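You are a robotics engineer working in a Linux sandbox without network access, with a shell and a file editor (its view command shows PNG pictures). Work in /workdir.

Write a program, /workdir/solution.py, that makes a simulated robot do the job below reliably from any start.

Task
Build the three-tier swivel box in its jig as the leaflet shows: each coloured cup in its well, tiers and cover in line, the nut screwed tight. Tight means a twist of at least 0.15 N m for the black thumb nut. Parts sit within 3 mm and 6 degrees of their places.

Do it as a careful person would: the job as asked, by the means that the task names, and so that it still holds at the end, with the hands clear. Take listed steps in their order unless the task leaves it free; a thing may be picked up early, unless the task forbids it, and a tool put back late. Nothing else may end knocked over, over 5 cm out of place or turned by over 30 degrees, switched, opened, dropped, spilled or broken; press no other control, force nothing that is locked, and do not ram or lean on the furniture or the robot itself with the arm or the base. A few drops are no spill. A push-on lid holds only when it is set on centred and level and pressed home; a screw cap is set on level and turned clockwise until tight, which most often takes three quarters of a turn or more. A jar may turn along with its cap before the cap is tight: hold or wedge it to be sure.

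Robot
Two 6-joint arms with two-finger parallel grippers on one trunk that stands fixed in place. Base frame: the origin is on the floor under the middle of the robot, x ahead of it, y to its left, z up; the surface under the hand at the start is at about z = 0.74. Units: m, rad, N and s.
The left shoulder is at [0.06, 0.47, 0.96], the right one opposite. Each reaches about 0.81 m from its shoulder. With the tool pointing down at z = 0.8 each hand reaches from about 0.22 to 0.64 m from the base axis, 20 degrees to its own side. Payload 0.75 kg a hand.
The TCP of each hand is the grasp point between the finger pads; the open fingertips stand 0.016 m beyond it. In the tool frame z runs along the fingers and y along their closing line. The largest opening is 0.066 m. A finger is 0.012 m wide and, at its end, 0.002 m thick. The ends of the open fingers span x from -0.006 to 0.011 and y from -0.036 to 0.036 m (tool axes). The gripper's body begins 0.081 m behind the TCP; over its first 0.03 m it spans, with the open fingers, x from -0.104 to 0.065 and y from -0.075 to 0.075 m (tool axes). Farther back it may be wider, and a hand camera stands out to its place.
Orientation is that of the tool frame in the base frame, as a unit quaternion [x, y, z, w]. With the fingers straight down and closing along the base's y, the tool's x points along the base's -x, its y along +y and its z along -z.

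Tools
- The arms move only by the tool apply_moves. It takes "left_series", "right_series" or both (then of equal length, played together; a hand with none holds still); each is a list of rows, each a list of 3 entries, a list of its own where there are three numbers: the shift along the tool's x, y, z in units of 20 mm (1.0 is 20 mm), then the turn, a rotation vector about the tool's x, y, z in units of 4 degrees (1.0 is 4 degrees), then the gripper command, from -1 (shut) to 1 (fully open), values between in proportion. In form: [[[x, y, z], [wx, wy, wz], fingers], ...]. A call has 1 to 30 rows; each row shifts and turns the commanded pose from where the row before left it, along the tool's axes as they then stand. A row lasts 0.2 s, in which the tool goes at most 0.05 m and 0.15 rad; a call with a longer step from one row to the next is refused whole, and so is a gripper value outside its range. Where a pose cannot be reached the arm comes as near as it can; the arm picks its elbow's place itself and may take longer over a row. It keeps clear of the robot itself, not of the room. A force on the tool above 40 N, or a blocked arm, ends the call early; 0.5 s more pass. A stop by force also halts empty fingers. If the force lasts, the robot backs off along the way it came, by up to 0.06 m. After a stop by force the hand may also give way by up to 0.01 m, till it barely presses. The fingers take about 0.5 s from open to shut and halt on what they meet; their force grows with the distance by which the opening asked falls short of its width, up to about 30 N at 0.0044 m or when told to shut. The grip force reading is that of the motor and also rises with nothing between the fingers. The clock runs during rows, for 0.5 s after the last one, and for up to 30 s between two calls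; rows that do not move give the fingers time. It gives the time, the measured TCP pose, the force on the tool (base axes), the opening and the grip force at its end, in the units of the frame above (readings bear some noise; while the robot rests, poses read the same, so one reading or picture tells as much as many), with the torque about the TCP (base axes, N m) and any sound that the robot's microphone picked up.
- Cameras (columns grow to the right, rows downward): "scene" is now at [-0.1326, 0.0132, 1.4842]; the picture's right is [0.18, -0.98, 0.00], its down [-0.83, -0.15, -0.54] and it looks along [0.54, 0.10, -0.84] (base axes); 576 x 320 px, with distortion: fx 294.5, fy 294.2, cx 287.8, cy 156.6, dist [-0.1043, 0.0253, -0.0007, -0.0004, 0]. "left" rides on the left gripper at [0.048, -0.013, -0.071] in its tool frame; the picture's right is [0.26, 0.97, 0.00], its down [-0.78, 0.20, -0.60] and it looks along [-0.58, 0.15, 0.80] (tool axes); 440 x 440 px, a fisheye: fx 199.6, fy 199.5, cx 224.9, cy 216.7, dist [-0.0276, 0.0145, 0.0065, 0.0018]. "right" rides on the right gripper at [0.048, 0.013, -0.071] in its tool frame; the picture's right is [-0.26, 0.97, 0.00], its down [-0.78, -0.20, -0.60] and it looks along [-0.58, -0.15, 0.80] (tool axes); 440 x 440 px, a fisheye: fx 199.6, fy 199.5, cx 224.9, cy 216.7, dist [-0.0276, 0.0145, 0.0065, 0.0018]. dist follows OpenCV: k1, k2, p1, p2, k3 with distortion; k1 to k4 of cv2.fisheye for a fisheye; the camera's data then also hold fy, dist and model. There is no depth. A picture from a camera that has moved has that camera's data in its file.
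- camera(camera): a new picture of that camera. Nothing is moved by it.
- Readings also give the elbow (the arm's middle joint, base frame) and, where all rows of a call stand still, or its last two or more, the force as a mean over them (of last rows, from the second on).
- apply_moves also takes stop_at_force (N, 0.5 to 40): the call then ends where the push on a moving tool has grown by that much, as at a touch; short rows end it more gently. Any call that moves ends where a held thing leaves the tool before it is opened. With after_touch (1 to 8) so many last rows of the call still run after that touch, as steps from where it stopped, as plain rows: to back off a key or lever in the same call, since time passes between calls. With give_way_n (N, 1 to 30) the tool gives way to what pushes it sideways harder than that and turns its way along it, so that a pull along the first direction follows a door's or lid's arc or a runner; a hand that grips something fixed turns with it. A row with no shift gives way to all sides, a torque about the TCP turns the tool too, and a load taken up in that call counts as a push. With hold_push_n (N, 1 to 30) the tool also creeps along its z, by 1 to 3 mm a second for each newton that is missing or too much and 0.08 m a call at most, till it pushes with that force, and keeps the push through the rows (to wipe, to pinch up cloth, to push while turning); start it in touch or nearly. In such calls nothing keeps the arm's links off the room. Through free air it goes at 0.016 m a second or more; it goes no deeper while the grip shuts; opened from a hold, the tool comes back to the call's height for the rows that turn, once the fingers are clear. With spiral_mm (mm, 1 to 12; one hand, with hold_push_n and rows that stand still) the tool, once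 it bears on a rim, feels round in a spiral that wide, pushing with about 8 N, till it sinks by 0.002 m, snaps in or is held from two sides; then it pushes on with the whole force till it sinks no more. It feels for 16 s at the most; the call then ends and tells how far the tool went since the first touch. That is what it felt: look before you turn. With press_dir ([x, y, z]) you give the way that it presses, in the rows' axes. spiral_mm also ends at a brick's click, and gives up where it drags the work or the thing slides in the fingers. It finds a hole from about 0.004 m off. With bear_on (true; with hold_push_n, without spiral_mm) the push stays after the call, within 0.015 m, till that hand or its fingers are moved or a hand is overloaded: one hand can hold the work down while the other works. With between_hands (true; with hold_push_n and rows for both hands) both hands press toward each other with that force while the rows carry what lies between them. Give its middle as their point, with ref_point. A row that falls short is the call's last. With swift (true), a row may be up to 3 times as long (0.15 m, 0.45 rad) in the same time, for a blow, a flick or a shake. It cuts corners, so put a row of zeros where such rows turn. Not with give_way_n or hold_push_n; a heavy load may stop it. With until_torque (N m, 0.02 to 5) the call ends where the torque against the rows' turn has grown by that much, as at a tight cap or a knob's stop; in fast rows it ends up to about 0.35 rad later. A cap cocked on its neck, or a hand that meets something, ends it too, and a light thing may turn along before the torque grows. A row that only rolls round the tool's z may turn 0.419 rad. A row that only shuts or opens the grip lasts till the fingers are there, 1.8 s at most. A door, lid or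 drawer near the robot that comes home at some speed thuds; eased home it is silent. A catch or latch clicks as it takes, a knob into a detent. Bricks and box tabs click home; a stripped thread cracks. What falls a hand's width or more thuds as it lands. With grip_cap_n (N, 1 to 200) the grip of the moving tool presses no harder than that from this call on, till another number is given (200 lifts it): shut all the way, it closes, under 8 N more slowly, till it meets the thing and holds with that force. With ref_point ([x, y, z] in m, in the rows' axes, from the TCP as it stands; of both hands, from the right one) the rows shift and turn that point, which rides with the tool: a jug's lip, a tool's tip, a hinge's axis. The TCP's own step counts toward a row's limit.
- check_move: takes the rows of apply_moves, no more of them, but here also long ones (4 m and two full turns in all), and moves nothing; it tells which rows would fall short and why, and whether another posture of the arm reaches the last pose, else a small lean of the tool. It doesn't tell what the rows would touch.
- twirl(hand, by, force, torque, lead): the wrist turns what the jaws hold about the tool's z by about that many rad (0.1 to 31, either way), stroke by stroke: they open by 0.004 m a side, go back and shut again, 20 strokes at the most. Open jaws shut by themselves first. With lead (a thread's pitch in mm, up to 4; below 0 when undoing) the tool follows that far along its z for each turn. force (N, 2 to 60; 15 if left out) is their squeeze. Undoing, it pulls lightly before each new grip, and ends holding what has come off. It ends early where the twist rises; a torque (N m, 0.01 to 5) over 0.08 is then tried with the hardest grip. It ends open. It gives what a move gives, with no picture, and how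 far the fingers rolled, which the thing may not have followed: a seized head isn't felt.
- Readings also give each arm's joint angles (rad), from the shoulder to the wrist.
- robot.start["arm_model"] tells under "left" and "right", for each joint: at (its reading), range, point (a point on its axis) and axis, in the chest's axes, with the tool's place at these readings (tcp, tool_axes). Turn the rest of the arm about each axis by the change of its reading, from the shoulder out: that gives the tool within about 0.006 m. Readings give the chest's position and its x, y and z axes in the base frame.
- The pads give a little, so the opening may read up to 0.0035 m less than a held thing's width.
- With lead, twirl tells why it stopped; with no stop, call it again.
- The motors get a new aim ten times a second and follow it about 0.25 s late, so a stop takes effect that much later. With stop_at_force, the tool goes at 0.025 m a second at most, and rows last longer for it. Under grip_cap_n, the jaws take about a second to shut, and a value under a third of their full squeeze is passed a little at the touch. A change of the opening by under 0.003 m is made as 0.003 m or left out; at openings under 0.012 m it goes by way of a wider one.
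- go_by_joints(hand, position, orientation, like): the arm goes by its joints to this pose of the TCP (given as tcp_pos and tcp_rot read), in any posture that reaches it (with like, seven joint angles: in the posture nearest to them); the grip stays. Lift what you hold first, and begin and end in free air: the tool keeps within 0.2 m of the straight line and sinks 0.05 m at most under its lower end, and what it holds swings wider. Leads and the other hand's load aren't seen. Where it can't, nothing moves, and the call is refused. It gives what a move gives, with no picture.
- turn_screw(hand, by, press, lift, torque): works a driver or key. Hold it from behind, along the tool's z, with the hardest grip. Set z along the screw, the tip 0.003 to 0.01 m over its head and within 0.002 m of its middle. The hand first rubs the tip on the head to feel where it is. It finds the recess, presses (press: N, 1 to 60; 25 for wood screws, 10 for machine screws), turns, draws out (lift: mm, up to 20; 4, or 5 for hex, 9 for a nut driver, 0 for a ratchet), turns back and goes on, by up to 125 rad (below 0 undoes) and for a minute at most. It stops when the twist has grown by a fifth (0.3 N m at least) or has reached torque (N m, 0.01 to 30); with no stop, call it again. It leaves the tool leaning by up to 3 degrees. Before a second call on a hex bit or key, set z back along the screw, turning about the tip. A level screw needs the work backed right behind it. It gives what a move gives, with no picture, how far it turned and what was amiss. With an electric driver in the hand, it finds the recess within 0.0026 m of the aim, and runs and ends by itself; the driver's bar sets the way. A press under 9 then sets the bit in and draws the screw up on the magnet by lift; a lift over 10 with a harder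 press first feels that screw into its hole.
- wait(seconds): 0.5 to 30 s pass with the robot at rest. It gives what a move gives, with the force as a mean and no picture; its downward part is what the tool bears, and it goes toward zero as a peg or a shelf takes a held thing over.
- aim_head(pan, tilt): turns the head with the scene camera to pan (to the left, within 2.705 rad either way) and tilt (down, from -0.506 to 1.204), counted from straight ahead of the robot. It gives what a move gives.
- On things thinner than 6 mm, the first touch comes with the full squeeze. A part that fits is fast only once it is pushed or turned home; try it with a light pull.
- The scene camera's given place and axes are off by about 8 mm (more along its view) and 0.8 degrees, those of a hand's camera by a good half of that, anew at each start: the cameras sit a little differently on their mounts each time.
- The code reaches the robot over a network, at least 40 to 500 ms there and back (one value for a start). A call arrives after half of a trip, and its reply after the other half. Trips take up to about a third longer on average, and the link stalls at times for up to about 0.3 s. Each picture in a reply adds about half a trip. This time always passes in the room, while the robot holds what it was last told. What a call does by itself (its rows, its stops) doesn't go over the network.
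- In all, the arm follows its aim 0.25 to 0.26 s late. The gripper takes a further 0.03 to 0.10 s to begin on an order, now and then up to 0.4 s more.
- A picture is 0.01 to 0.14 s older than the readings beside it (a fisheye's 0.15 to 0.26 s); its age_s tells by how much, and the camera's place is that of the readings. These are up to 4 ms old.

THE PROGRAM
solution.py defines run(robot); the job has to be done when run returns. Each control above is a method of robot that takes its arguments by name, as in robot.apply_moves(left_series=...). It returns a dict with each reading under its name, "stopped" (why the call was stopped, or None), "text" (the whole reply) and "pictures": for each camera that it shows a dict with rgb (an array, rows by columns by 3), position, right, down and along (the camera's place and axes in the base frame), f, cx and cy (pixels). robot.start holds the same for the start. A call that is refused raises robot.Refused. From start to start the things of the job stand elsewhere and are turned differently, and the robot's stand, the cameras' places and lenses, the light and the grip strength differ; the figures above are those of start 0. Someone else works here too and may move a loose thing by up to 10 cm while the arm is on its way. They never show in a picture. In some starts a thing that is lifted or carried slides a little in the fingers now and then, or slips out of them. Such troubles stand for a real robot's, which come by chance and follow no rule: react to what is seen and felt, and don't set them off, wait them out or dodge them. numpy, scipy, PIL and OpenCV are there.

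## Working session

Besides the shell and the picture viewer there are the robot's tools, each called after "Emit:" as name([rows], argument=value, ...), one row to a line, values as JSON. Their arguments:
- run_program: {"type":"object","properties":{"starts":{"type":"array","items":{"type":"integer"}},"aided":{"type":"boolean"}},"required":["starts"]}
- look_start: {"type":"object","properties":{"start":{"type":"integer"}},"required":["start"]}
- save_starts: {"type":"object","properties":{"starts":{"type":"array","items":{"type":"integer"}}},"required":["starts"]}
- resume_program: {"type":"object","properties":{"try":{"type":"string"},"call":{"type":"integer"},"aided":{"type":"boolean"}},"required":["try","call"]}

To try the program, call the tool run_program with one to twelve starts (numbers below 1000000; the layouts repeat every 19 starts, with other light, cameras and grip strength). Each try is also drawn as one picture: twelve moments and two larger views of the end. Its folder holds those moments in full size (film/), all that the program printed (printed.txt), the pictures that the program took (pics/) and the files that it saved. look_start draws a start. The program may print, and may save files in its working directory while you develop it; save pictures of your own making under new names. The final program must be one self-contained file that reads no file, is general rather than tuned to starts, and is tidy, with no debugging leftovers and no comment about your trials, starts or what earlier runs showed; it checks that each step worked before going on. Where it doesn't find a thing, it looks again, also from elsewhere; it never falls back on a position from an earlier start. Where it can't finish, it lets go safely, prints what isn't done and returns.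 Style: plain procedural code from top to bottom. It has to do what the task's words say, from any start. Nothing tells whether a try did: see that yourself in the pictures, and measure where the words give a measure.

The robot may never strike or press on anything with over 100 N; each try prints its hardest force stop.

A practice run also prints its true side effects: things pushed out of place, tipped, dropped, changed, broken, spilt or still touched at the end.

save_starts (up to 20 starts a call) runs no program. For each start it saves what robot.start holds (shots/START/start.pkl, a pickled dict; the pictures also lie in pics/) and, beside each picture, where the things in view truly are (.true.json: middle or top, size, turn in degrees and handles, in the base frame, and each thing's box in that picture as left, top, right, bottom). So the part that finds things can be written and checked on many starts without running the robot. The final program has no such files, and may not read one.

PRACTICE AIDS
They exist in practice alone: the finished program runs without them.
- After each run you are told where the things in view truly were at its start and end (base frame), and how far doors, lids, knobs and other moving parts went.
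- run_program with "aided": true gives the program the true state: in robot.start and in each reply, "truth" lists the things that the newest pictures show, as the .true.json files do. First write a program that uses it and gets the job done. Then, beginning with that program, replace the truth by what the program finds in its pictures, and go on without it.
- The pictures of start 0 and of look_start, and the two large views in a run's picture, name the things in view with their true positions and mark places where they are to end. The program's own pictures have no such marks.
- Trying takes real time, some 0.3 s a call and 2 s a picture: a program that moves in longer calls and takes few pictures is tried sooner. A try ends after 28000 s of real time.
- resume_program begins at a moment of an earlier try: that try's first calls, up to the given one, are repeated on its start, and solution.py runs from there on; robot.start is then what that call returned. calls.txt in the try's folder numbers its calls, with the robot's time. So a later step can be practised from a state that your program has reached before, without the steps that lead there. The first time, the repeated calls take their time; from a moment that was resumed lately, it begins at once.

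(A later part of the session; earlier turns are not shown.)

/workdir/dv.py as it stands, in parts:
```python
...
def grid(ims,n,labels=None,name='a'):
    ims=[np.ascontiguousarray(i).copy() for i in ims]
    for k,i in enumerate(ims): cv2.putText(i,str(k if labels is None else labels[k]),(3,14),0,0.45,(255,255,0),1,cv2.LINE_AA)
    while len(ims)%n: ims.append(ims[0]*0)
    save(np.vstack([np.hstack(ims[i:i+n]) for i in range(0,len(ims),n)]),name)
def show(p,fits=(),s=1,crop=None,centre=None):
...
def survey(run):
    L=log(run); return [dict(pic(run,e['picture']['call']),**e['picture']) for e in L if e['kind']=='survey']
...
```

```bash
cd /workdir; cat src/p3_track.py src/p4_move.py
```

```text
# ---------------------------------------------------------------- fitting shapes to pictures

FISHEYE_RADIUS = 208


def project(picture, points):
    """Pixels of points given in the camera's frame."""
    x, y, z = np.moveaxis(points, -1, 0)
    d = picture["dist"]
    if picture["model"] == "fisheye":
        radius = np.hypot(x, y) + 1e-12
        angle = np.arctan2(radius, z)
        a2 = angle * angle
        scale = angle * (1 + a2 * (d[0] + a2 * (d[1] + a2 * (d[2] + a2 * d[3])))) / radius
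        u, v = scale * x, scale * y
    else:
        x, y = x / z, y / z
        r2 = x * x + y * y
        scale = 1 + r2 * (d[0] + r2 * (d[1] + r2 * d[4]))
        u = x * scale + 2 * d[2] * x * y + d[3] * (r2 + 2 * x * x)
        v = y * scale + 2 * d[3] * x * y + d[2] * (r2 + 2 * y * y)
    return np.stack([picture["f"] * u + picture["cx"], picture["fy"] * v + picture["cy"]], -1)


def in_view(picture, pixels):
    height, width = picture["rgb"].shape[:2]
    inside = (pixels > 4).all(-1) & (pixels < [width - 5, height - 5]).all(-1)
    if picture["model"] == "fisheye":
        inside &= np.hypot(pixels[..., 0] - picture["cx"], pixels[..., 1] - picture["cy"]) < FISHEYE_RADIUS
    return inside


def given_pose(picture):
    u, _, v = np.linalg.svd(np.array([picture["right"], picture["down"], picture["along"]]).T)
    return frame(picture["position"], u @ v)


def hidden(points, eye, planes):
    """Which points a convex solid hides from the eye."""
    start = planes[:, :3] @ eye + planes[:, 3]
    slope = (points - eye) @ planes[:, :3].T
    meet = -start / np.where(slope == 0, 1e-12, slope)
    return np.where(slope < 0, meet, 0).max(1).clip(0) < np.where(slope >= 0, meet, 1).min(1).clip(None, 1)


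def silhouette(points, eye, step=1.5 * MM):
    """The outline of a convex body as seen from the eye, as rows of point and direction."""
    view = points.mean(0) - eye
    view /= np.linalg.norm(view)
    rays = points - eye
    flat = rays @ np.linalg.svd(view[None])[2][1:].T / (rays @ view)[:, None]
    loop = points[cv2.convexHull(np.float32(flat * 1000), returnPoints=False)[:, 0]]
    loop = np.vstack([loop, loop[:1]])
    length = np.r_[0, np.cumsum(np.linalg.norm(np.cross(np.diff(loop, axis=0), view), axis=1))]
    along = np.arange(0, length[-1], step) + np.array([[-0.6 * step], [0], [0.6 * step]])
    before, here, after = np.stack([np.interp(along % length[-1], length, c) for c in loop.T], -1)
    return np.c_[here, (after - before) / np.linalg.norm(after - before, axis=1)[:, None]]


def outline(picture, shape, pose, blocks):
    """Visible edge points of a shape at `pose` (camera frame), with their pixels and normals."""
    eye = inv(pose)[:3, 3]
    edges = np.vstack([shape["edges"]] + [silhouette(body, eye) for body in shape["rounds"]])
    for planes in shape["solids"]:
        edges = edges[~hidden(edges[:, :3], eye, planes)]
    for place, planes in blocks:
        local = inv(place)
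        edges = edges[~hidden(at(local @ pose, edges[:, :3]), local[:3, 3], planes)]
    points = at(pose, edges[:, :3])
    pixels = project(picture, points)
    way = (project(picture, at(pose, edges[:, :3] + 1e-4 * edges[:, 3:])) - pixels) / 1e-4
    size = np.linalg.norm(way, axis=1)
    good = in_view(picture, pixels) & (points[:, 2] > 0.01)
    good &= size > 0.3 * picture["f"] / np.linalg.norm(points, axis=1)
    return edges[good, :3], pixels[good], way[good, ::-1] * [-1, 1] / size[good, None]


def features(picture):
    """Brightness and two colour contrasts, all logarithmic so that the light matters little."""
    if "features" not in picture:
        red, green, blue = np.moveaxis(np.log(picture["rgb"].astype(np.float32) + 40), 2, 0)
        picture["features"] = np.dstack([(red + green + blue) / 3, 0.8 * (blue - red), green - (red + blue) / 2])
    return picture["features"]


def edges_across(picture, pixels, normals, reach):
    """Offsets and strengths of the four best edges along each normal."""
    steps = np.arange(-reach - 2, reach + 2.01, 0.5)
    profile = 0
    for aside in (-1.5, -0.5, 0.5, 1.5):
        spots = np.float32((pixels + aside * normals[:, ::-1] * [1, -1])[:, None] + steps[:, None] * normals[:, None])
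        profile = profile + cv2.remap(features(picture), spots, None, cv2.INTER_CUBIC, None, cv2.BORDER_REPLICATE)
    slope = np.linalg.norm(gaussian_filter1d(profile / 2, 1.2, axis=1, order=1)[:, 3:-3], axis=2)
    before, here, after = slope[:, :-2], slope[:, 1:-1], slope[:, 2:]
    peaks = np.where((here > before) & (here >= after), here, 0)
    offsets = steps[4:-4] + 0.25 * (before - after) / np.minimum(before - 2 * here + after, -1e-9)
    best = np.argsort(-peaks, axis=1)[:, :4]
    strengths = np.take_along_axis(peaks, best, 1)
    return np.where(strengths > 0, np.take_along_axis(offsets, best, 1), 99), strengths


def pixel_slopes(picture, pose, points):
    """How the points' pixels move with each of the six nudges of the pose."""
    moved = np.array([project(picture, at(pose @ nudge(step), points)) for step in np.eye(7, 6) * 1e-5])
    return np.moveaxis(moved[:6] - moved[6], 0, -1) / 1e-5


def refine(picture, shape, guess, doubt, blocks, start=None, reaches=(4, 2.5, 2)):
    """The pose near `guess` that lays the shape's edges best on the picture's; None if it is out of sight."""
    prior = np.linalg.inv(doubt)
    pose = guess if start is None else start
    for reach in reaches:
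        points, pixels, normals = outline(picture, shape, pose, blocks)
        if len(points) < 12:
            return None
        offsets, strengths = edges_across(picture, pixels, normals, reach)
        slopes = np.einsum("nk,nkj->nj", normals, pixel_slopes(picture, pose, points))
        belief = strengths ** 2 / (strengths ** 2 + 0.04 ** 2) * (0.3 + 0.7 * strengths / (strengths[:, :1] + 1e-9))
        so_far, step = gap(guess, pose), np.zeros(6)
        for sigma in np.geomspace(reach / 2, max(0.45, reach / 6), 6):
            weights = belief * np.exp(-0.5 * ((offsets - (slopes @ step)[:, None]) / sigma) ** 2)
            weights /= weights.sum(1, keepdims=True) + 0.1
            trust = 0.25 / max(sigma, 0.5) ** 2
            info = trust * slopes.T @ (slopes * weights.sum(1)[:, None])
            step = np.linalg.solve(info + prior, trust * slopes.T @ (weights * offsets).sum(1) - prior @ so_far)
        pose = pose @ nudge(step)
    off = gap(guess, pose)
    return {"pose": pose, "info": info, "pull": prior @ off, "surprise": off @ prior @ off,
            "score": weights.sum(1).mean(), "points": points, "weights": weights.sum(1)}


def edge_maps(picture):
    """For twelve directions, how much each pixel looks like an edge across that direction."""
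    if "edge maps" not in picture:
        smooth = cv2.GaussianBlur(features(picture), (0, 0), 0.8)
        gx, gy = cv2.Sobel(smooth, -1, 1, 0) / 8, cv2.Sobel(smooth, -1, 0, 1) / 8
        xx, xy, yy = (gx * gx).sum(2), (gx * gy).sum(2), (gy * gy).sum(2)
        strength = np.sqrt(xx + yy) / (np.sqrt(xx + yy) + 0.05)
        agree = [((xx - yy) * np.cos(a) + 2 * xy * np.sin(a)) / (xx + yy + 1e-9) for a in np.arange(12) * np.pi / 6]
        picture["edge maps"] = np.float32([cv2.GaussianBlur(a.clip(0, 1) ** 4 * strength, (0, 0), 1) for a in agree])
    return picture["edge maps"]


def search(picture, shape, guess, doubt, blocks, draws=3000, tries=3):
    """Like refine, but first tries many poses within the doubt."""
    points, pixels, normals = outline(picture, shape, guess, blocks)
    if len(points) < 12:
        return None
    points, pixels, normals = [rows[::max(1, len(rows) // 150)] for rows in (points, pixels, normals)]
    maps = edge_maps(picture)
    layer = np.round(np.arctan2(normals[:, 1], normals[:, 0]) * 12 / np.pi).astype(int)[:, None] % 12
    root = np.linalg.cholesky(doubt)
    slopes = np.float32(pixel_slopes(picture, guess, points) @ root)
    random = np.random.default_rng(0)
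    pool = 1.2 * random.normal(size=(1, draws, 6))
    for scatter in (0.5, 0.3, 0.2, 0.1, 0):
        flat = pool.reshape(-1, 6)
        u, v = np.moveaxis(np.float32(pixels[:, :, None] + 0.5) + slopes @ np.float32(flat.T), 1, 0).astype(np.int32)
        rates = maps[layer, v.clip(0, maps.shape[1] - 1), u.clip(0, maps.shape[2] - 1)].mean(0)
        rates = (rates - 0.002 * (flat ** 2).sum(1)).reshape(len(pool), -1)
        if len(pool) == 1:
            leaders = flat[np.argsort(-rates[0])[:30]]
        else:
            leaders = pool[np.arange(len(pool)), rates.argmax(1)][np.argsort(-rates.max(1))]
        pool = leaders[:, None] + scatter * random.normal(size=(30, 30, 6)) * np.linspace(0, 1.4, 30)[:, None]
    fits, tried = [], []
    for leader in leaders:
        across = np.einsum("nk,nkj,j->n", normals, slopes, leader)
        if len(tried) < tries and all(np.std(across - other) > 1.2 for other in tried):
            tried.append(across)
            fits.append(refine(picture, shape, guess, doubt, blocks, guess @ nudge(root @ leader)))
    return max(filter(None, fits), key=lambda fit: fit["score"] - 0.003 * fit["surprise"], default=None)


# ---------------------------------------------------------------- moving

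FULL_OPENING = 0.066
FRICTION_LAG = np.array([2.5, 20, 6.5, 2.5, 3.5, 3]) / 1000


def sag(hand, q):
    """How far each joint hangs beyond its command under the arm's own weight."""
    upper, fore = np.sin(q[1] + UPPER_BEND), np.sin(q[1] + q[2])
    tip = forward(hand, q * [0, 1, 1, 1, 1, 1])[0][0, 2]
    return np.array([0, 12 * upper + 16 * fore + 2 * tip, 5 * fore + tip, 0, 4 * tip, 0]) / 1000


def read_pose(reply, hand):
    return frame(reply[hand + "_tcp_pos"], Rotation.from_quat(reply[hand + "_tcp_rot"]).as_matrix())


def note_readings(arm, reply):
    """Keep the joint angles, sharpened by the finer reading of the tool's place, and the opening."""
    hand = arm["hand"]
    q = np.delete(reply[hand + "_joint angles"], 2)
    pose, screws = forward(hand, q)
    slopes = screws[:3] + np.cross(screws[3:].T, pose[:3, 3]).T
    miss = reply[hand + "_tcp_pos"] - pose[:3, 3]
    arm["q"] = q + slopes.T @ np.linalg.solve(slopes @ slopes.T + 0.04 * np.eye(3), miss)
    arm["opening"] = reply[hand + "_gripper_width"]


def new_arm(robot, hand):
    command = read_pose(robot.start, hand)
    arm = {"robot": robot, "hand": hand, "command": command, "grip": 1.0, "bias": np.zeros(6), "held": None,
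           "errors": np.zeros(15), "sightings": []}
    note_readings(arm, robot.start)
    arm["given mount"] = inv(forward(hand, arm["q"])[0]) @ given_pose(robot.start["pictures"][hand])
    return arm


def between(arm, start, end, step=0.03, swing=0.11):
    """Poses from start to end. The wrist goes straight and the hand turns the way its last joint allows."""
    wrists = [at(pose, (0, 0, -WRIST_TO_TCP)) for pose in (start, end)]
    bearings = [np.arctan2(*(wrist - shoulder(arm["hand"]))[1::-1]) for wrist in wrists]
    headings = [bearing + wrap(yaw_of(pose) - bearing) for bearing, pose in zip(bearings, (start, end))]
    leans = [turn(2, -heading) @ frame(rotation=pose[:3, :3]) for heading, pose in zip(headings, (start, end))]
    change, swivel = gap(*leans), headings[1] - headings[0]
    distance = max(np.linalg.norm(wrists[1] - wrists[0]), np.linalg.norm(end[:3, 3] - start[:3, 3]))
    count = int(max(1, np.ceil(distance / step), np.ceil(np.hypot(swivel, np.linalg.norm(change)) / swing)))
    return [frame(wrists[0] + share * (wrists[1] - wrists[0])) @ turn(2, headings[0] + share * swivel) @ leans[0]
            @ nudge(share * change) @ shift(z=WRIST_TO_TCP) for share in np.arange(1, count + 1) / count]


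def rows_to(command, goal, grip):
    """Rows of apply_moves that lead from one commanded pose to the next, with the pose after each."""
    step = gap(command, goal)
    count = int(max(1, np.ceil(np.linalg.norm(step[:3]) / 0.048), np.ceil(np.linalg.norm(step[3:]) / 0.145)))
    poses = [command @ nudge(step * k / count) for k in range(count + 1)]
    steps = [gap(a, b) for a, b in zip(poses, poses[1:])]
    return [([list(s[:3] / 0.02), list(s[3:] / (4 * DEG)), grip], pose) for s, pose in zip(steps, poses[1:])]


def follow(arm, poses, rest=0, slack=0.0012, **options):
    """Lead the tool through true poses. Each joint is commanded ahead by what friction and weight hold it back."""
    hand, start = arm["hand"], arm["q"]
    lead = inverse(hand, arm["command"]) - start + sag(hand, start)
    rows, command, before, way = [], arm["command"], start, np.zeros(6)
    for pose in poses:
        q = joints_for(arm, pose)
        moving = np.abs(q - before) > slack / len(poses)
        way = np.where(moving, np.sign(q - before), way)
        lead = np.where(moving, way * FRICTION_LAG - arm["bias"], lead)
        aim = np.clip(q - sag(hand, q) + lead, JOINT_LOW - 0.1, JOINT_HIGH + 0.05)
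        rows += rows_to(command, forward(hand, aim)[0], arm["grip"])
        command, before = rows[-1][1], q
    rows += rows_to(command, command, arm["grip"]) * rest
    for first in range(0, len(rows), 30):
        reply = arm["robot"].apply_moves(**{hand + "_series": [row for row, _ in rows[first:first + 30]]}, **options)
        arm["command"] = rows[first:first + 30][-1][1]
        note_readings(arm, reply)
        if reply["stopped"]:
            arm["command"] = forward(hand, arm["q"] - sag(hand, arm["q"]) - arm["bias"])[0]
            return reply["stopped"]
    lag = arm["q"] - inverse(hand, arm["command"]) - sag(hand, arm["q"])
    arm["bias"] = np.where((arm["q"] - start) * way > 0.002, lag + way * FRICTION_LAG,
                           np.clip(arm["bias"], lag - FRICTION_LAG, lag + FRICTION_LAG))
    return None


def move(arm, goal, step=0.03, **options):
    return follow(arm, between(arm, tool(arm), goal, step), **options)


def miss(arm, goal, point=np.eye(4)):
    """How far a point that rides with the tool is from where the goal would put it."""
    return (tool(arm) @ point)[:3, 3] - (goal @ point)[:3, 3]


def settle(arm, goal, within=0.7 * MM, point=np.eye(4), tries=5):
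    """Correct the pose until the point is that near sideways, and twice that in height."""
    for _ in range(tries):
        if np.linalg.norm(miss(arm, goal, point) * [1, 1, 0.5]) < within:
            return True
        move(arm, goal, rest=1, slack=0.0006)
    return np.linalg.norm(miss(arm, goal, point) * [1, 1, 0.5]) < within


def set_fingers(arm, opening, **options):
    arm["grip"] = float(np.clip(2 * opening / FULL_OPENING - 1, -1, 1))
    rows = [[[0, 0, 0], [0, 0, 0], arm["grip"]]]
    note_readings(arm, arm["robot"].apply_moves(**{arm["hand"] + "_series": rows}, **options))
```

```bash
cd /workdir; cat src/p5_calib.py src/p7_plan.py
```

```text
# ---------------------------------------------------------------- calibration
# An arm's errors are six joint offsets, a shift of its shoulder and a nudge of its camera.

def fit_mount(arm, picture):
    """Find the camera's true seat from the open fingers in its picture."""
    picture = dict(picture, features=features(dict(picture)) * np.float32([0.35, 0.1, 0.1]))
    doubt = spread((2.8, 2.8, 7), 0.35, arm["given mount"])
    fit = search(picture, finger_shape(arm["opening"]), inv(arm["given mount"]), doubt, [], tries=4)
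    good = fit is not None and fit["score"] > 0.55
    arm["mount"] = inv(fit["pose"]) if good else arm["given mount"]
    if good:
        doubt = np.linalg.inv(np.linalg.inv(doubt) + fit["info"]) + spread(0.4, 0.1)
    carry = adjoint(inv(arm["mount"]))
    arm["prior"] = np.diag(np.r_[3.5 * DEG, np.full(5, 2.5 * DEG), 0.02, 0.02, 0.006, np.zeros(6)] ** 2)
    arm["prior"][9:, 9:] = carry @ doubt @ carry.T
    arm["doubt"] = arm["prior"]
    return good


def camera_at(arm, q):
    """The camera's true pose, and how it moves (in world axes) with each of the arm's errors."""
    errors = arm["errors"]
    pose, screws = forward(arm["hand"], q + errors[:6])
    base = frame(errors[6:9])
    camera = base @ pose @ arm["mount"] @ nudge(errors[9:])
    return camera, np.c_[adjoint(base) @ screws, np.eye(6, 3), adjoint(camera)]


def take_picture(arm):
    """A hand camera's picture, with its true pose, the doubt about that, and what the hand itself hides."""
    picture = dict(arm["robot"].camera(camera=arm["hand"])["pictures"][arm["hand"]])
    q = inverse(arm["hand"], given_pose(picture) @ inv(arm["given mount"]))
    picture["q"] = arm["q"] = arm["q"] + wrap(q - arm["q"])
    place_picture(arm, picture)
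    seat = inv(picture["pose"]) @ picture["tool"]
    picture["blocks"] = [(seat, PALM_SOLID)] + [(seat @ shift(y=side * arm["opening"] / 2), planes)
                                               for side in (-1, 1) for planes in FINGER_SOLIDS[side]]
    return picture


def place_picture(arm, picture):
    picture["pose"], slopes = camera_at(arm, picture["q"])
    picture["tool"] = tool_at(arm, picture["q"])
    picture["doubt"] = slopes @ arm["doubt"] @ slopes.T + spread(0.4, 0.15, picture["tool"])


def doubt_at(picture, pose):
    """The camera's doubt, as doubt about a thing at this pose."""
    carry = adjoint(inv(pose))
    return carry @ picture["doubt"] @ carry.T


def calibrate(arm, jig, picture, fit):
    """Add a sighting of the jig, and solve for the errors that explain all sightings best."""
    soften = np.linalg.inv(np.eye(6) + fit["info"] @ spread(0.3, 0.1, inv(jig) @ picture["tool"]))
    arm["sightings"].append((picture["q"], fit["pose"], soften @ fit["info"], soften @ fit["pull"]))
    prior = np.linalg.inv(arm["prior"])
    for stage in range(4):
        info, pull = prior, -prior @ arm["errors"]
        for q, seen, weight, bias in arm["sightings"]:
            camera, slopes = camera_at(arm, q)
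            slopes = -adjoint(inv(jig)) @ slopes
            off = gap(seen, inv(camera) @ jig)
            trust = 1 / (1 + off @ weight @ off / 20) if stage > 1 else 1
            info = info + trust * slopes.T @ weight @ slopes
            pull = pull + trust * slopes.T @ (bias - weight @ off)
        arm["doubt"] = np.linalg.inv(info)
        arm["errors"] = arm["errors"] + arm["doubt"] @ pull
    place_picture(arm, picture)


# ---------------------------------------------------------------- planning

CELL = 2 * MM
MAP_CORNER = np.array([-0.1, -0.9])
MAP_SIZE = (550, 900)
MARGINS = (2, 4, 7, 12)
PAD = np.array([2.8, 0, 13]) * MM
TIPS_ABOVE_FOOT = {"cup": 6.0, "tier": 8.0, "cover": 3.0, "collar": 2.0, "nut": 7.0}
LEAFLET_STEPS = [(-330, 330, 150 + 0.4 * height, 400, 0, height) for height in range(30, 300, 30)]


def cloud(sections, step):
    """Points that fill a body given by rectangular sections (z, x from, x to, y from, y to)."""
    sections, points = np.array(sections, float), []
    spaced = lambda low, high: np.linspace(low, high, int(np.ceil((high - low) / step)) + 1)
    for z in spaced(sections[0, 0], sections[-1, 0]):
        x0, x1, y0, y1 = [np.interp(z, sections[:, 0], column) for column in sections.T[1:]]
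        points += [(x, y, z) for x in spaced(x0, x1) for y in spaced(y0, y1)]
    return np.array(points) * MM


FINGER_CLOUD = cloud([(-80, -27, 24, 7, 40), (-45, -25, 24, 6, 30), (-32, -20, 18, 5, 24), (16, -2.5, 8.5, 0, 2.5)], 7)
BODY_CLOUD = np.vstack([cloud([(-111, *sides), (front, *sides)], 9) for front, sides in (
    (-81, (-35, 30, -75, 75)), (-81, (-104, -35, -35, 35)), (-66, (30, 65, -30, 30)))])


def hand_cloud(opening):
    finger = FINGER_CLOUD + [0, opening / 2, 0]
    return np.vstack([finger, finger * [1, -1, 1], BODY_CLOUD])


def part_cloud(kind):
    low, high = SHAPES[kind]["body"].min(0) / MM, SHAPES[kind]["body"].max(0) / MM
    return cloud([(z, low[0], high[0], low[1], high[1]) for z in (0, high[2])], 8)


def cells(points):
    return np.clip(np.round((points[..., :2] - MAP_CORNER) / CELL).astype(int), 0, np.array(MAP_SIZE) - 1)


def height_maps(job, without=None):
    """Heights of everything on the table, grown sideways by each of the margins."""
    post = (POST_X - 3, POST_X + 3, -3, 3, 0, POST_TOP)
    bodies = [at(job["jig"], corners(box)) for box in [BOARD, BOTTOM_TIER, STOP, post] + LEAFLET_STEPS]
    bodies += [at(part["pose"], SHAPES[part["kind"]]["body"]) for part in job["parts"].values()
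               if part is not without and part["pose"] is not None]
    heights = np.full(MAP_SIZE, TABLE, np.float32)
    for body in sorted(bodies, key=lambda body: body[:, 2].max()):
        cv2.fillConvexPoly(heights, cv2.convexHull(np.int32(cells(body)[:, ::-1])), float(body[:, 2].max()))
    sizes = [2 * round(margin * MM / CELL) + 1 for margin in MARGINS]
    return [cv2.dilate(heights, cv2.getStructuringElement(cv2.MORPH_ELLIPSE, (size, size))) for size in sizes]


def lift_needed(heights, points):
    return (heights[tuple(cells(points).T)] - points[:, 2]).max()


def open_for(kind):
    return min(FULL_OPENING, SHAPES[kind]["width"] + 16 * MM)


def grasp_pose(kind, along, heading, tilt):
    """The tool's pose in a part's frame, with the lowest corner of the fingertips at its set height."""
    height = (TIPS_ABOVE_FOOT[kind] + 3 * np.cos(tilt) + 5 * abs(np.sin(tilt))) * MM
    return shift(along, 0, height) @ pointing(heading, tilt) @ frame(-PAD)


def grasps(kind):
    """The ways to hold a part, each with a cost."""
    if SHAPES[kind]["round"]:
        return [((tilt / 25) ** 2, grasp_pose(kind, 0, 0, tilt * DEG)) for tilt in range(0, 45, 8)]
    return [((tilt / 25) ** 2 + (tilt < 0) + ((along - 15) / 25) ** 2,
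             grasp_pose(kind, along * MM, heading, tilt * DEG))
            for along in (-15, 0, 15, 30, 42) for heading in (0, np.pi) for tilt in range(-30, 50, 15)]


def pose_cost(arm, maps, pose, points, rise):
    """What it costs to have the tool at this pose and to go straight up from it; infinite if it can't."""
    room = joint_room(arm, pose)
    if room < 0.03:
        return np.inf
    room = min(room, joint_room(arm, shift(z=rise) @ pose))
    if room < 0.03:
        return np.inf
    points = at(pose, points)
    points[:, 2] -= np.clip((points[:, 2] - points[:, 2].min()) * 0.3, 0, 6 * MM)
    for heights, cost in zip(maps[::-1], (0, 0.4, 1.5, 5)):
        if lift_needed(heights, points) <= 0:
            return cost + 8 * max(0, 0.25 - room) + 0.1 * abs(joints_for(arm, pose)[5])
    return np.inf


def cheapest(options):
    return min(options, key=lambda option: option[0], default=(np.inf, None))


def yaws_of(kind, pose):
    """A round part may be thought of as turned any way."""
    return [pose @ turn(2, yaw) for yaw in (np.arange(0, 360, 15) * DEG if SHAPES[kind]["round"] else [0])]


def ways_at(job, maps, kind, poses, opening, rise):
    """For each hand and grasp, the cost of holding the part at the best of these poses, and that pose."""
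    points = hand_cloud(opening)
    return {(hand, index): cheapest((pose_cost(arm, maps, pose @ grasp, points, rise), pose) for pose in poses)
            for hand, arm in job["arms"].items() for index, (_, grasp) in enumerate(grasps(kind))}


def best_leg(kind, picks, places):
    options = grasps(kind)
    return cheapest((options[index][0] + picks[hand, index][0] + places[hand, index][0],
                     {"hand": hand, "grasp": options[index][1], "from": picks[hand, index][1],
                      "to": places[hand, index][1]}) for hand, index in picks)


def free_spots(job, maps, kind):
    """Clear places on the table, nearest to where both hands reach."""
    radius = np.linalg.norm(SHAPES[kind]["body"][:, :2], axis=1).max()
    clear = cv2.distanceTransform(np.uint8((maps[0] < TABLE + MM) & job["table"]), cv2.DIST_L2, 3) * CELL
    x, y = np.moveaxis(np.indices(MAP_SIZE), 0, -1).T.swapaxes(1, 2) * CELL + MAP_CORNER[:, None, None]
    far = np.hypot(x - 0.06, np.abs(y) + 0.47) - 0.5 * np.minimum(clear - radius, 0.04)
    far[clear < min(radius + 0.02, 0.05)] = np.inf
    spots = []
    while len(spots) < 6 and np.isfinite(far.min()):
        cell = np.unravel_index(far.argmin(), MAP_SIZE)
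        spots.append(shift(x[cell], y[cell], TABLE))
        far[np.hypot(x - x[cell], y - y[cell]) < 0.05] = np.inf
    return spots


def plan(job, part, goals, rise):
    """The next carry for a part: straight to one of its goals, or first to a spot from which that works."""
    kind, maps = part["kind"], height_maps(job, part)
    picks = ways_at(job, maps, kind, yaws_of(kind, part["pose"]), open_for(kind), 0.05)
    places = ways_at(job, maps, kind, goals, SHAPES[kind]["width"] + 8 * MM, rise)
    cost, leg = best_leg(kind, picks, places)
    leg = dict(leg, final=True)
    for spot in free_spots(job, maps, kind) if cost > 5 else []:
        poses = [spot @ turn(2, yaw) for yaw in np.arange(0, 360, 30) * DEG]
        roomy = [pose for pose in poses if lift_needed(maps[-1], at(pose, part_cloud(kind))) < MM
                 and job["table"][tuple(cells(at(pose, part_cloud(kind))).T)].all()]
        for choices in [roomy] if SHAPES[kind]["round"] else [[pose] for pose in roomy]:
            stops = ways_at(job, maps, kind, choices, open_for(kind), 0.05)
            (first_cost, first), (second_cost, _) = best_leg(kind, picks, stops), best_leg(kind, stops, places)
            if 3 + 0.6 * first_cost + second_cost < cost:
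                cost, leg = 3 + 0.6 * first_cost + second_cost, dict(first, final=False)
    return leg if np.isfinite(cost) else None


def travel(job, arm, goal, step=0.025):
    """Rise, go over at the least height that clears everything, and come straight down to the goal."""
    heights, start, part = height_maps(job, arm["held"])[-1], tool(arm), arm["held"]
    points = hand_cloud(arm["opening"])
    if part:
        points = np.vstack([points, at(part["in hand"], part_cloud(part["kind"]))])
    path = [start] + between(arm, start, goal, 0.01, 0.06)
    levels = np.array([pose[2, 3] + max(0, lift_needed(heights, at(pose, points)) + 0.014) for pose in path])
    steps = np.abs(np.subtract.outer(np.arange(len(path)), np.arange(len(path))))
    levels = (levels - 0.006 * np.maximum(steps - 2, 0)).max(1)
    corners_ = [shift(z=level - pose[2, 3]) @ pose for level, pose in zip(levels, path)]
    corners_ = [start] + corners_[:-1:2] + [corners_[-1], goal]
    poses = [pose for a, b in zip(corners_, corners_[1:]) if np.abs(a - b).max() > MM
             for pose in between(arm, a, b, step, 0.13)]
    return follow(arm, poses or [goal], rest=2)
```

```bash
cd /workdir; cat e1a.py e2.py harness.py dv.py
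```

```text
def view_pose(arm, target, distance, swivel, tilt):
    bearing = np.arctan2(*(target - shoulder(arm["hand"]))[1::-1])
    for more in np.arange(0, 50, 5) * DEG:
        pose = frame(target) @ turn(2, bearing) @ turn(1, -more) @ pointing(swivel, tilt)
        pose = pose @ turn(1, -8 * DEG) @ shift(z=-distance) @ turn(1, 8 * DEG) @ frame(-arm["mount"][:3, 3])
        if joint_room(arm, pose) > 0.08:
            return pose


def park(arm):
    move(arm, shift(0.25, -0.42 * SIDE[arm["hand"]], 1.05) @ pointing(0, 0), step=0.045)


def calibrate_arm(arm, jig):
    middle = at(jig, (0, 0, 0.03))
    for distance, swivel, tilt in ((0.28, 0, 0), (0.22, 70, 0), (0.2, 0, 35), (0.22, -70, 0)):
        pose = view_pose(arm, middle, distance, swivel * DEG * SIDE[arm["hand"]], tilt * DEG)
        if pose is None or pose[2, 3] < 0.875: print("skip"); continue
        move(arm, pose, rest=2)
        picture = take_picture(arm)
        guess = inv(picture["pose"]) @ jig
        fit = search(picture, JIG, guess, doubt_at(picture, jig), picture["blocks"], 20000, 5)
        if fit["score"] > 0.6:
            calibrate(arm, jig, picture, fit)


LEVELS = BOTTOM_TIER[5] + np.cumsum([0, TIER_HEIGHT, TIER_HEIGHT, COVER_HEIGHT, COLLAR_PROFILE[-1][1]])
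STEPS = [("cup", FAR_WELL_X, 0), ("cup", NEAR_WELL_X, 0), ("tier", 0, 0), ("cup", FAR_WELL_X, 1), ("cup", NEAR_WELL_X, 1), ("tier", 0, 1),
         ("cup", FAR_WELL_X, 2), ("cup", NEAR_WELL_X, 2), ("cover", 0, 2), ("collar", POST_X, 3), ("nut", POST_X, 4)]
f1 = lambda v, k=1000: np.round(np.asarray(v) * k, 1).tolist()


def blocks_for(job, arm, picture, without=None):
    blocks = list(picture["blocks"])
    camera = inv(picture["pose"])
    for part in job["parts"].values():
        if part is not without and part["pose"] is not None:
            pose = picture["tool"] @ part["in hand"] if part is arm["held"] else part["pose"]
            blocks.append((camera @ pose, SHAPES[part["kind"]]["hull"]))
    if without is not None:
        blocks += [(camera @ job["jig"], planes) for planes in JIG["solids"]]
    return blocks


def sight_jig(job, arm, picture):
    guess = inv(picture["pose"]) @ job["jig"]
    fit = refine(picture, JIG, guess, doubt_at(picture, job["jig"]) + spread(0.5, 0.1), blocks_for(job, arm, picture))
    if fit:
        post = shift(POST_X * MM, 0, POST_TOP * MM)
        print("  jig", picture["call"], len(fit["points"]), round(fit["score"], 2), f1(gap(guess @ post, fit["pose"] @ post)[:3]))
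    if fit and fit["score"] > 0.55 and len(fit["points"]) > 40:
        calibrate(arm, job["jig"], picture, fit)


def sight_part(job, arm, picture, part, mm, deg):
    shape = SHAPES[part["kind"]]
    doubt = doubt_at(picture, part["pose"]) + spread((mm, mm, 0.3), (0.1, 0.1, 0.01 if shape["round"] else deg))
    fit = search(picture, shape, inv(picture["pose"]) @ part["pose"], doubt, blocks_for(job, arm, picture, part))
    if fit:
        print("  part", picture["call"], round(fit["score"], 2), f1(gap(part["pose"], picture["pose"] @ fit["pose"])))
    if fit and fit["score"] > 0.5:
        seen = picture["pose"] @ fit["pose"]
        part["pose"] = upright(*seen[:3, 3], yaw_of(seen))
        return True
    return False


def sight_held(job, arm, picture):
    part = arm["held"]
    seat = inv(picture["pose"]) @ picture["tool"]
    doubt = spread((1.5, 0.7, 1.5), (1.5, 3, 1.5), inv(part["in hand"]) @ frame(PAD))
    fit = search(picture, SHAPES[part["kind"]], seat @ part["in hand"], doubt, picture["blocks"])
    if fit:
        print("  held", picture["call"], len(fit["points"]), round(fit["score"], 2), f1(gap(part["in hand"], inv(seat) @ fit["pose"])))
    if fit and fit["score"] > 0.5:
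        part["in hand"] = inv(seat) @ fit["pose"]


def true_pose(robot, near):
    t = min(things(robot), key=lambda t: np.linalg.norm(t["centre"] - near))
    return t["name"][-6:], t["centre"], t["yaw"], t["tilt"]


def pick(job, arm, part, leg):
    part["pose"] = leg["from"]
    set_fingers(arm, open_for(part["kind"]))
    travel(job, arm, shift(z=0.045) @ part["pose"] @ leg["grasp"])
    if not sight_part(job, arm, take_picture(arm), part, 4, 3):
        return False
    goal = part["pose"] @ leg["grasp"]
    move(arm, shift(z=0.008) @ goal, step=0.012)
    move(arm, goal, step=0.004, rest=1)
    settle(arm, goal, 1.0 * MM)
    print("  at grasp", f1(miss(arm, goal)))
    part["in hand"] = inv(tool(arm)) @ part["pose"]
    set_fingers(arm, 0)
    print("  shut", arm["opening"], arm["robot"].last[arm["hand"] + "_grip_force"], f1(miss(arm, goal)))
    part["in hand"][1, 3] = 0
    arm["held"] = part
    move(arm, shift(z=0.025) @ tool(arm), step=0.012, rest=2)
    sight_held(job, arm, take_picture(arm))
    return True


def release(job, arm):
    part = arm["held"]
    part["pose"], arm["held"] = tool(arm) @ part["in hand"], None
    set_fingers(arm, SHAPES[part["kind"]]["width"] + 8 * MM)
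    move(arm, shift(z=0.03) @ tool(arm), step=0.012, rest=2)
    take_picture(arm)


def line_up(job, arm, goal, point):
    part = arm["held"]
    for _ in range(2):
        picture = take_picture(arm)
        sight_held(job, arm, picture)
        sight_jig(job, arm, picture)
        settle(arm, goal @ inv(part["in hand"]), 0.6 * MM, part["in hand"] @ point)
        print("  lined", f1(miss(arm, goal @ inv(part["in hand"]), part["in hand"] @ point)))


def place(job, arm, part, leg):
    robot, kind, goal = arm["robot"], part["kind"], leg["to"]
    if not leg["final"]:
        travel(job, arm, shift(z=0.015) @ goal @ inv(part["in hand"]))
        move(arm, goal @ inv(part["in hand"]), step=0.005)
        return release(job, arm)
    point = shift(x=POST_X * MM) if kind in ("tier", "cover") else np.eye(4)
    entry = shift(z=(5 * MM if kind == "cup" else TABLE + POST_TOP * MM - goal[2, 3])) @ goal
    travel(job, arm, shift(z=0.015) @ entry @ inv(part["in hand"]))
    line_up(job, arm, shift(z=0.004) @ entry, point)
    snapshot("over " + kind, job)
    drop = entry[2, 3] - goal[2, 3]
    for depth in sorted({min(d, drop) for d in (0.002, 0.008, 0.02, 0.04, 0.06, 1)}):
        aim = shift(z=-depth) @ entry @ inv(part["in hand"])
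        move(arm, aim, step=0.003 if depth < 0.01 else 0.007)
        print("  down", f1(depth), f1(miss(arm, aim, part["in hand"] @ point)), robot.last[arm["hand"] + "_wrist_force"])
        if miss(arm, aim)[2] > 0.004:
            break
    sight_held(job, arm, take_picture(arm))
    snapshot("down " + kind, job)
    if kind == "nut":
        return
    release(job, arm)
    print("  true", true_pose(robot, part["pose"][:3, 3]), f1((goal)[:3, 3]))


def run(robot):
    T = things(robot)
    t = [t for t in T if t["name"] == "bottom tier"][0]
    jig = upright(*t["centre"][:2], TABLE, t["yaw"] * DEG)
    job = {"jig": jig, "arms": {hand: new_arm(robot, hand) for hand in SIDE}, "parts": {}, "table": np.zeros(MAP_SIZE, bool)}
    job["table"][cells(jig[:3, 3] - 0.24)[0]:] = True
    for t in sorted(T, key=lambda t: t["name"] == "dark tier"):
        kind = {"pale tier": "tier", "dark tier": "tier", "swivel cover": "cover", "little lacquered cup": "cup", "brass collar": "collar", "black thumb nut": "nut"}.get(t["name"])
        if kind:
            job["parts"][len(job["parts"])] = {"kind": kind, "pose": upright(*t["centre"][:2], TABLE, t["yaw"] * DEG), "placed": False}
    for hand, arm in job["arms"].items():
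        fit_mount(arm, robot.start["pictures"][hand])
        park(arm)
    for hand, arm in job["arms"].items():
        calibrate_arm(arm, jig)
        park(arm)
    last = None
    for number, (kind, x, level) in enumerate(STEPS):
        if kind == "cup" and level > 0:
            continue
        part = next(p for p in job["parts"].values() if p["kind"] == kind and not p["placed"])
        goal = jig @ shift(x * MM, 0, (LEVELS[level] - (5 if kind == "cup" else 0) + (5 if kind == "nut" else 0)) * MM)
        for _ in range(3):
            leg = plan(job, part, yaws_of(kind, goal), 0.03 if kind == "cup" else TABLE + 0.12 - goal[2, 3])
            arm = job["arms"][leg["hand"]]
            if last is not None and last is not arm:
                travel(job, last, shift(0.25, -0.42 * SIDE[last["hand"]], 1.05) @ pointing(0, 0))
            last = arm
            print(kind, leg["hand"], leg["final"], "x", f1(leg["grasp"][0, 3]), "tilt", f1(np.pi - lean_of(leg["grasp"]), 1 / DEG), "head", f1([yaw_of(leg[k] @ leg["grasp"]) for k in ("from", "to")], 1 / DEG))
            if not pick(job, arm, part, leg):
                return
            place(job, arm, part, leg)
            if leg["final"]:
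                part["placed"] = True
                if kind == "cup":
                    part["pose"] = shift(z=-0.012) @ goal
                break


# ---- development harness
import pickle, traceback, time, copy
LOG = []
STATE = {}


def _light(x):
    if isinstance(x, dict):
        return {k: _light(v) for k, v in x.items() if k not in ("rgb", "features", "edge maps", "robot", "blocks", "views", "sightings", "maps", "seen", "heights")}
    if isinstance(x, (list, tuple)):
        return type(x)(_light(v) for v in x)
    return x.copy() if isinstance(x, np.ndarray) else x


class Proxy:
    def __init__(s, robot):
        s._r = robot; s.start = robot.start; s.Refused = robot.Refused; s.n = getattr(s, "n", 0); s.last = robot.start; s.truth = robot.start.get("truth")

    def __getattr__(s, name):
        f = getattr(s._r, name)
        def call(**kw):
            r = f(**kw); s.n += 1
            for p in (r.get("pictures") or {}).values():
                p["call"] = s.n
            if "t" in r: s.last = r
            if r.get("truth"): s.truth = r["truth"]
            LOG.append(dict(kind="call", n=s.n, name=name, args=kw, reply=_light(r)))
            extra = [l for l in r["text"].split("\n") if l.split(":")[0] not in r and "joints allow" not in l and l != "taken" and "mean force" not in l and not l.startswith("truth")]
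            if r["stopped"] or extra: print("!!", s.n, name, r["stopped"], str(extra)[:300])
            return r
        return call


def note(kind, **kw):
    LOG.append(dict(_light(kw), kind=kind, n=STATE["robot"].n))


def snapshot(tag, thing):
    def strip(x):
        if isinstance(x, dict):
            return {k: (None if k == "robot" else strip(v)) for k, v in x.items() if k not in ("rgb", "features", "edge maps")}
        return x
    LOG.append(dict(kind="snap", tag=tag, n=STATE["robot"].n, data=pickle.dumps(strip(thing))))


def things(robot):
    t = robot.truth
    return t["things"] if isinstance(t, dict) else t


def _spy(name):
    inner = globals()[name]
    def spy(picture, shape, guess, *a, **k):
        STATE["depth"] = STATE.get("depth", 0) + 1
        fit = inner(picture, shape, guess, *a, **k)
        STATE["depth"] -= 1
        if STATE["depth"] == 0:
            what = "jig" if shape is JIG else next((n for n, s in SHAPES.items() if s is shape), "other")
            note("fit", call=picture.get("call"), what=what, guess=guess, fit=fit, cam=picture.get("pose"), tool=picture.get("tool"))
        return fit
    globals()[name] = spy


_spy("refine"); _spy("search")
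_run = run


def run(robot):
    LOG.append(dict(kind="first", reply=_light(robot.start))); STATE["robot"] = Proxy(robot); STATE["robot"].n = globals().get("RESUME_AT", 0)
    try:
        _run(STATE["robot"])
    except Exception:
        print(traceback.format_exc()[-900:])
    finally:
        print("calls", STATE["robot"].n, "t", STATE["robot"].last["t"], "cpu", round(time.process_time()))
        pickle.dump(LOG, open("log.pkl", "wb"))
import pickle, json, glob, os, sys
from core import *
np.set_printoptions(precision=4, suppress=True, linewidth=170)
def rundir(run): return sorted(glob.glob(f'/workdir/runs/{run}*'))[0] if not os.path.isdir(f'/workdir/runs/{run}') else f'/workdir/runs/{run}'
import functools
@functools.lru_cache(8)
def log(run): return pickle.load(open(rundir(run)+'/log.pkl','rb'))
def pic(run,call):
    c=cams(log(run)); f=sorted(glob.glob(rundir(run)+'/pics/*.png'),key=lambda f:int(os.path.basename(f).split('_')[0]))[c.index(call)-len(c)]; p=json.load(open(f[:-4]+'.json')); p['rgb']=cv2.imread(f)[:,:,::-1].copy(); p['call']=call; p['name']=f.split('_')[-1][:-4]; return p
def save(im,name='a'): cv2.imwrite(f'/workdir/v/{name}.png',np.ascontiguousarray(im[:,:,::-1]) if im.ndim==3 else im)
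def grid(ims,n,labels=None,name='a'):
    ims=[np.ascontiguousarray(i).copy() for i in ims]
    for k,i in enumerate(ims): cv2.putText(i,str(k if labels is None else labels[k]),(3,14),0,0.45,(255,255,0),1,cv2.LINE_AA)
    while len(ims)%n: ims.append(ims[0]*0)
    save(np.vstack([np.hstack(ims[i:i+n]) for i in range(0,len(ims),n)]),name)
def show(p,fits=(),s=1,crop=None,centre=None):
    im=cv2.resize(p['rgb'],None,fx=s,fy=s,interpolation=cv2.INTER_CUBIC); allv=[]
    for f in fits:
        if f is None: continue
        uv=project(p,at(f['pose'],f['points'])); allv.append(uv)
        for q,w in zip(uv,f['weights']): cv2.circle(im,tuple(np.round(((q+.5)*s-.5)*16).astype(int)),10,(0,255,0) if w>0.5 else (255,0,255),-1,cv2.LINE_AA,4)
    if crop:
        if centre is None: uv=np.vstack(allv) if allv else np.array([[225,217]]); centre=(uv.min(0)+uv.max(0))/2
        im=cv2.getRectSubPix(im,(crop,crop),(float(round(centre[0]*s)),float(round(centre[1]*s))))
    return np.ascontiguousarray(im[::-1,::-1]) if p['model']=='fisheye' else im
def fits(L,call): return [e['fit'] for e in L if e['kind']=='fit' and e['call']==call]
def cams(L): return [e['n'] for e in L if e['kind']=='call' and e['name']=='camera']
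def view(run,calls,n=3,s=1,crop=None,over=True,centre=None):
    L=log(run); grid([show(pic(run,c),fits(L,c) if over else [],s,crop,centre) for c in calls],n,calls)
def snap(run,tag): return pickle.loads([e for e in log(run) if e['kind']=='snap' and e['tag']==tag][-1]['data'])
def flat(p,x0,x1,y0,y1,res,z=0.745):
    X,Y=np.meshgrid(np.arange(x1,x0,-res),np.arange(y1,y0,-res),indexing='ij'); P=at(inv(p['pose']),np.dstack([X,Y,0*X+z])); uv=project(p,P).astype(np.float32)
    return cv2.remap(p['rgb'],uv,None,cv2.INTER_LINEAR)*(in_view(p,uv)&(P[...,2]>0))[...,None].astype(np.uint8)
def survey(run):
    L=log(run); return [dict(pic(run,e['picture']['call']),**e['picture']) for e in L if e['kind']=='survey']
def trace(run,a,b,hand=None):
    for e in log(run):
        if e['kind']=='call' and a<=e['n']<=b:
            r=e['reply']
            if 't' not in r: print(e['n'],e['name']); continue
            h=hand or next((k[:-7] for k in e['args'] if k.endswith('_series')),e['args'].get('hand','right')); rows=e['args'].get(h+'_series',[])
            q=np.delete(r[h+'_joint angles'],2); T=read_pose(r,h); w=at(T,(0,0,-WRIST_TO_TCP))-shoulder(h)
            print(e['n'],e['name'][:5],h[0],len(rows),'t%.1f'%r['t'],(T[:3,3]*1000).round(1).tolist(),'q',q.round(2).tolist(),'span %.3f'%np.linalg.norm(w),'F',np.round(r[h+'_wrist_force']).astype(int).tolist(),'M',r[h+'_ft_torque'],'w',r[h+'_gripper_width'],'STOP' if r['stopped'] else '')
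def lags(run,hand,a=0,b=9999,start=None):
    """replay commanded poses; returns list of (n, q_cmd, q_read)"""
    s=int(run.split('start')[1].split('_')[0]); out=[]; c=None
    for e in log(run):
        if e['kind']=='first': c=read_pose(e['reply'],hand)
    if c is None: c=read_pose(pickle.load(open(f'/workdir/shots/{s}/start.pkl','rb')),hand)
    for e in log(run):
        if e['kind']!='call' or 't' not in e['reply']: continue
        rows=e['args'].get(hand+'_series',[])
        for r in rows: c=c@nudge(np.r_[np.array(r[0])*.02,np.array(r[1])*4*DEG])
        arm={'hand':hand}; note_readings(arm,e['reply'])
        if e['reply']['stopped'] and rows: c=read_pose(e['reply'],hand)
        if rows and a<=e['n']<=b: out.append((e['n'],inverse(hand,c),arm['q'],len(rows)))
    return out
```

```bash
cd /workdir; cat e1.py; ls runs; ls runs/008_start4; cat shots/4/pics/*scene*.true.json | head -c 2500; ls shots/4/pics shots/4
```

```text
def view_pose(arm, target, distance, swivel, tilt):
    bearing = np.arctan2(*(target - shoulder(arm["hand"]))[1::-1])
    for more in np.arange(0, 50, 5) * DEG:
        pose = frame(target) @ turn(2, bearing) @ turn(1, -more) @ pointing(swivel, tilt)
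        pose = pose @ turn(1, -8 * DEG) @ shift(z=-distance) @ turn(1, 8 * DEG) @ frame(-arm["mount"][:3, 3])
        if joint_room(arm, pose) > 0.08:
            return pose


def park(arm):
    move(arm, shift(0.25, -0.42 * SIDE[arm["hand"]], 1.05) @ pointing(0, 0), step=0.045)


def calibrate_arm(arm, jig):
    middle = at(jig, (0, 0, 0.03))
    for distance, swivel, tilt in ((0.28, 0, 0), (0.22, 70, 0), (0.2, 0, 35), (0.22, -70, 0), (0.17, -130, 0)):
        pose = view_pose(arm, middle, distance, swivel * DEG * SIDE[arm["hand"]], tilt * DEG)
        if pose is None or pose[2, 3] < 0.875: print("skip"); continue
        move(arm, pose, rest=2)
        picture = take_picture(arm)
        guess = inv(picture["pose"]) @ jig
        fit = search(picture, JIG, guess, doubt_at(picture, jig), picture["blocks"], 20000, 5)
        print(arm["hand"][0], round(fit["score"], 2), round(fit["surprise"], 1), (gap(guess, fit["pose"]) * 1000).round(0).astype(int))
        if fit["score"] > 0.6:
            calibrate(arm, jig, picture, fit)


def run(robot):
    t = [t for t in things(robot) if t["name"] == "bottom tier"][0]
    jig = upright(*t["centre"][:2], TABLE, t["yaw"] * DEG)
    arms = {hand: new_arm(robot, hand) for hand in SIDE}
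    for hand, arm in arms.items():
        fit_mount(arm, robot.start["pictures"][hand])
        park(arm)
    robot.aim_head(pan=0.0, tilt=0.9)
    robot.wait(seconds=0.5)
    robot.camera(camera="scene")
    for hand, arm in arms.items():
        calibrate_arm(arm, jig)
        for x, y in ((-0.13, 0.1), (0.09, 0.1), (0.09, 0.3), (-0.13, 0.3)):
            target = jig[:3, 3] + (x, -y * SIDE[hand], 0)
            bearing = np.arctan2(*(target - shoulder(hand))[1::-1])
            move(arm, view_pose(arm, target, 0.27, -bearing, (15 if x > 0 else 0) * DEG), rest=2)
            note("survey", picture=take_picture(arm))
        park(arm)
    snapshot("calibrated", {"arms": arms, "jig": jig})
    for hand, arm in arms.items():
        print(hand, (arm["errors"] * 1000).round(0).astype(int))
002_start1
003_start0
004_start0
004_start1
005_start1
006_start0
006_start1
006_start11
006_start7
007_start0
007_start7
008_start0
008_start4
008_start7
009_start1
009_start7
010_start7
011_start7
012_start21
012_start7
calls.txt
film
film.png
log.pkl
pics
printed.txt
solution.py
{"time_s": 0.0, "things": [{"name": "pale tier", "centre": [0.518, 0.229, 0.751], "size": [0.124, 0.05, 0.023], "yaw": -88.0, "tilt": 0, "foot_top_z": [0.74, 0.763], "box": [194, 123, 231, 140]}, {"name": "dark tier", "centre": [0.632, -0.188, 0.751], "size": [0.124, 0.05, 0.023], "yaw": -110.0, "tilt": 0, "foot_top_z": [0.74, 0.763], "box": [309, 97, 343, 116]}, {"name": "swivel cover", "centre": [0.528, -0.234, 0.746], "size": [0.124, 0.05, 0.012], "yaw": 100.0, "tilt": 0, "foot_top_z": [0.74, 0.752], "box": [324, 119, 361, 135]}, {"name": "little lacquered cup", "centre": [0.461, -0.008, 0.748], "size": [0.033, 0.033, 0.017], "yaw": 9.0, "tilt": 0, "foot_top_z": [0.74, 0.757], "box": [275, 138, 285, 147]},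 {"name": "little lacquered cup", "centre": [0.357, 0.113, 0.748], "size": [0.033, 0.033, 0.017], "yaw": 172.0, "tilt": 0, "foot_top_z": [0.74, 0.757], "box": [238, 164, 249, 174]}, {"name": "little lacquered cup", "centre": [0.722, 0.327, 0.748], "size": [0.033, 0.033, 0.017], "yaw": 132.0, "tilt": 0, "foot_top_z": [0.74, 0.757], "box": [191, 91, 199, 98]}, {"name": "little lacquered cup", "centre": [0.42, 0.24, 0.748], "size": [0.033, 0.033, 0.017], "yaw": -52.0, "tilt": 0, "foot_top_z": [0.74, 0.757], "box": [201, 150, 211, 159]}, {"name": "little lacquered cup", "centre": [0.436, 0.067, 0.748], "size": [0.033, 0.033, 0.017], "yaw": -145.0, "tilt": 0, "foot_top_z": [0.74, 0.757], "box": [253, 145, 263, 154]}, {"name": "little lacquered cup", "centre": [0.402, 0.185, 0.748], "size": [0.033, 0.033, 0.017], "yaw": 93.0, "tilt": 0, "foot_top_z": [0.74, 0.757], "box": [217, 154, 228, 163]}, {"name": "black thumb nut", "centre": [0.411, -0.173, 0.752], "size": [0.027, 0.027, 0.024], "yaw": 179.0, "tilt": 0, "foot_top_z": [0.74, 0.763], "box": [326, 148, 334, 158]}, {"name": "bottom tier", "centre": [0.55, 0.03, 0.793], "size": [0.124, 0.05, 0.098], "yaw": -90.0, "tilt": 0, "foot_top_z": [0.744, 0.842], "box": [251, 115, 286, 129]}]}shots/4:
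pics
start.pkl

shots/4/pics:
000_left.json
000_left.png
000_left.true.json
000_right.json
000_right.png
000_right.true.json
000_scene.json
000_scene.png
000_scene.true.json
```

View /workdir/start0/pics/000_scene.png

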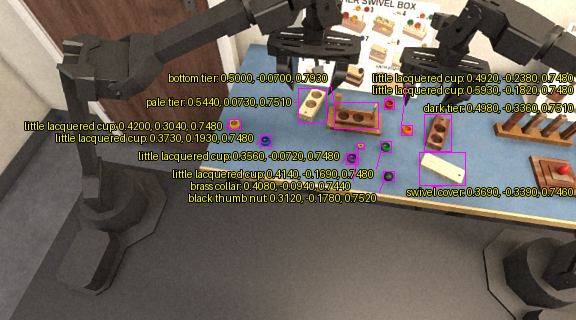

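```bash
cd /workdir; cat src/p[1-7]*.py > core.py; python -c "
from dv import *
S=survey('008_start4')
grid([show(p) for p in S],4)
"
```

```text
(no output)
```

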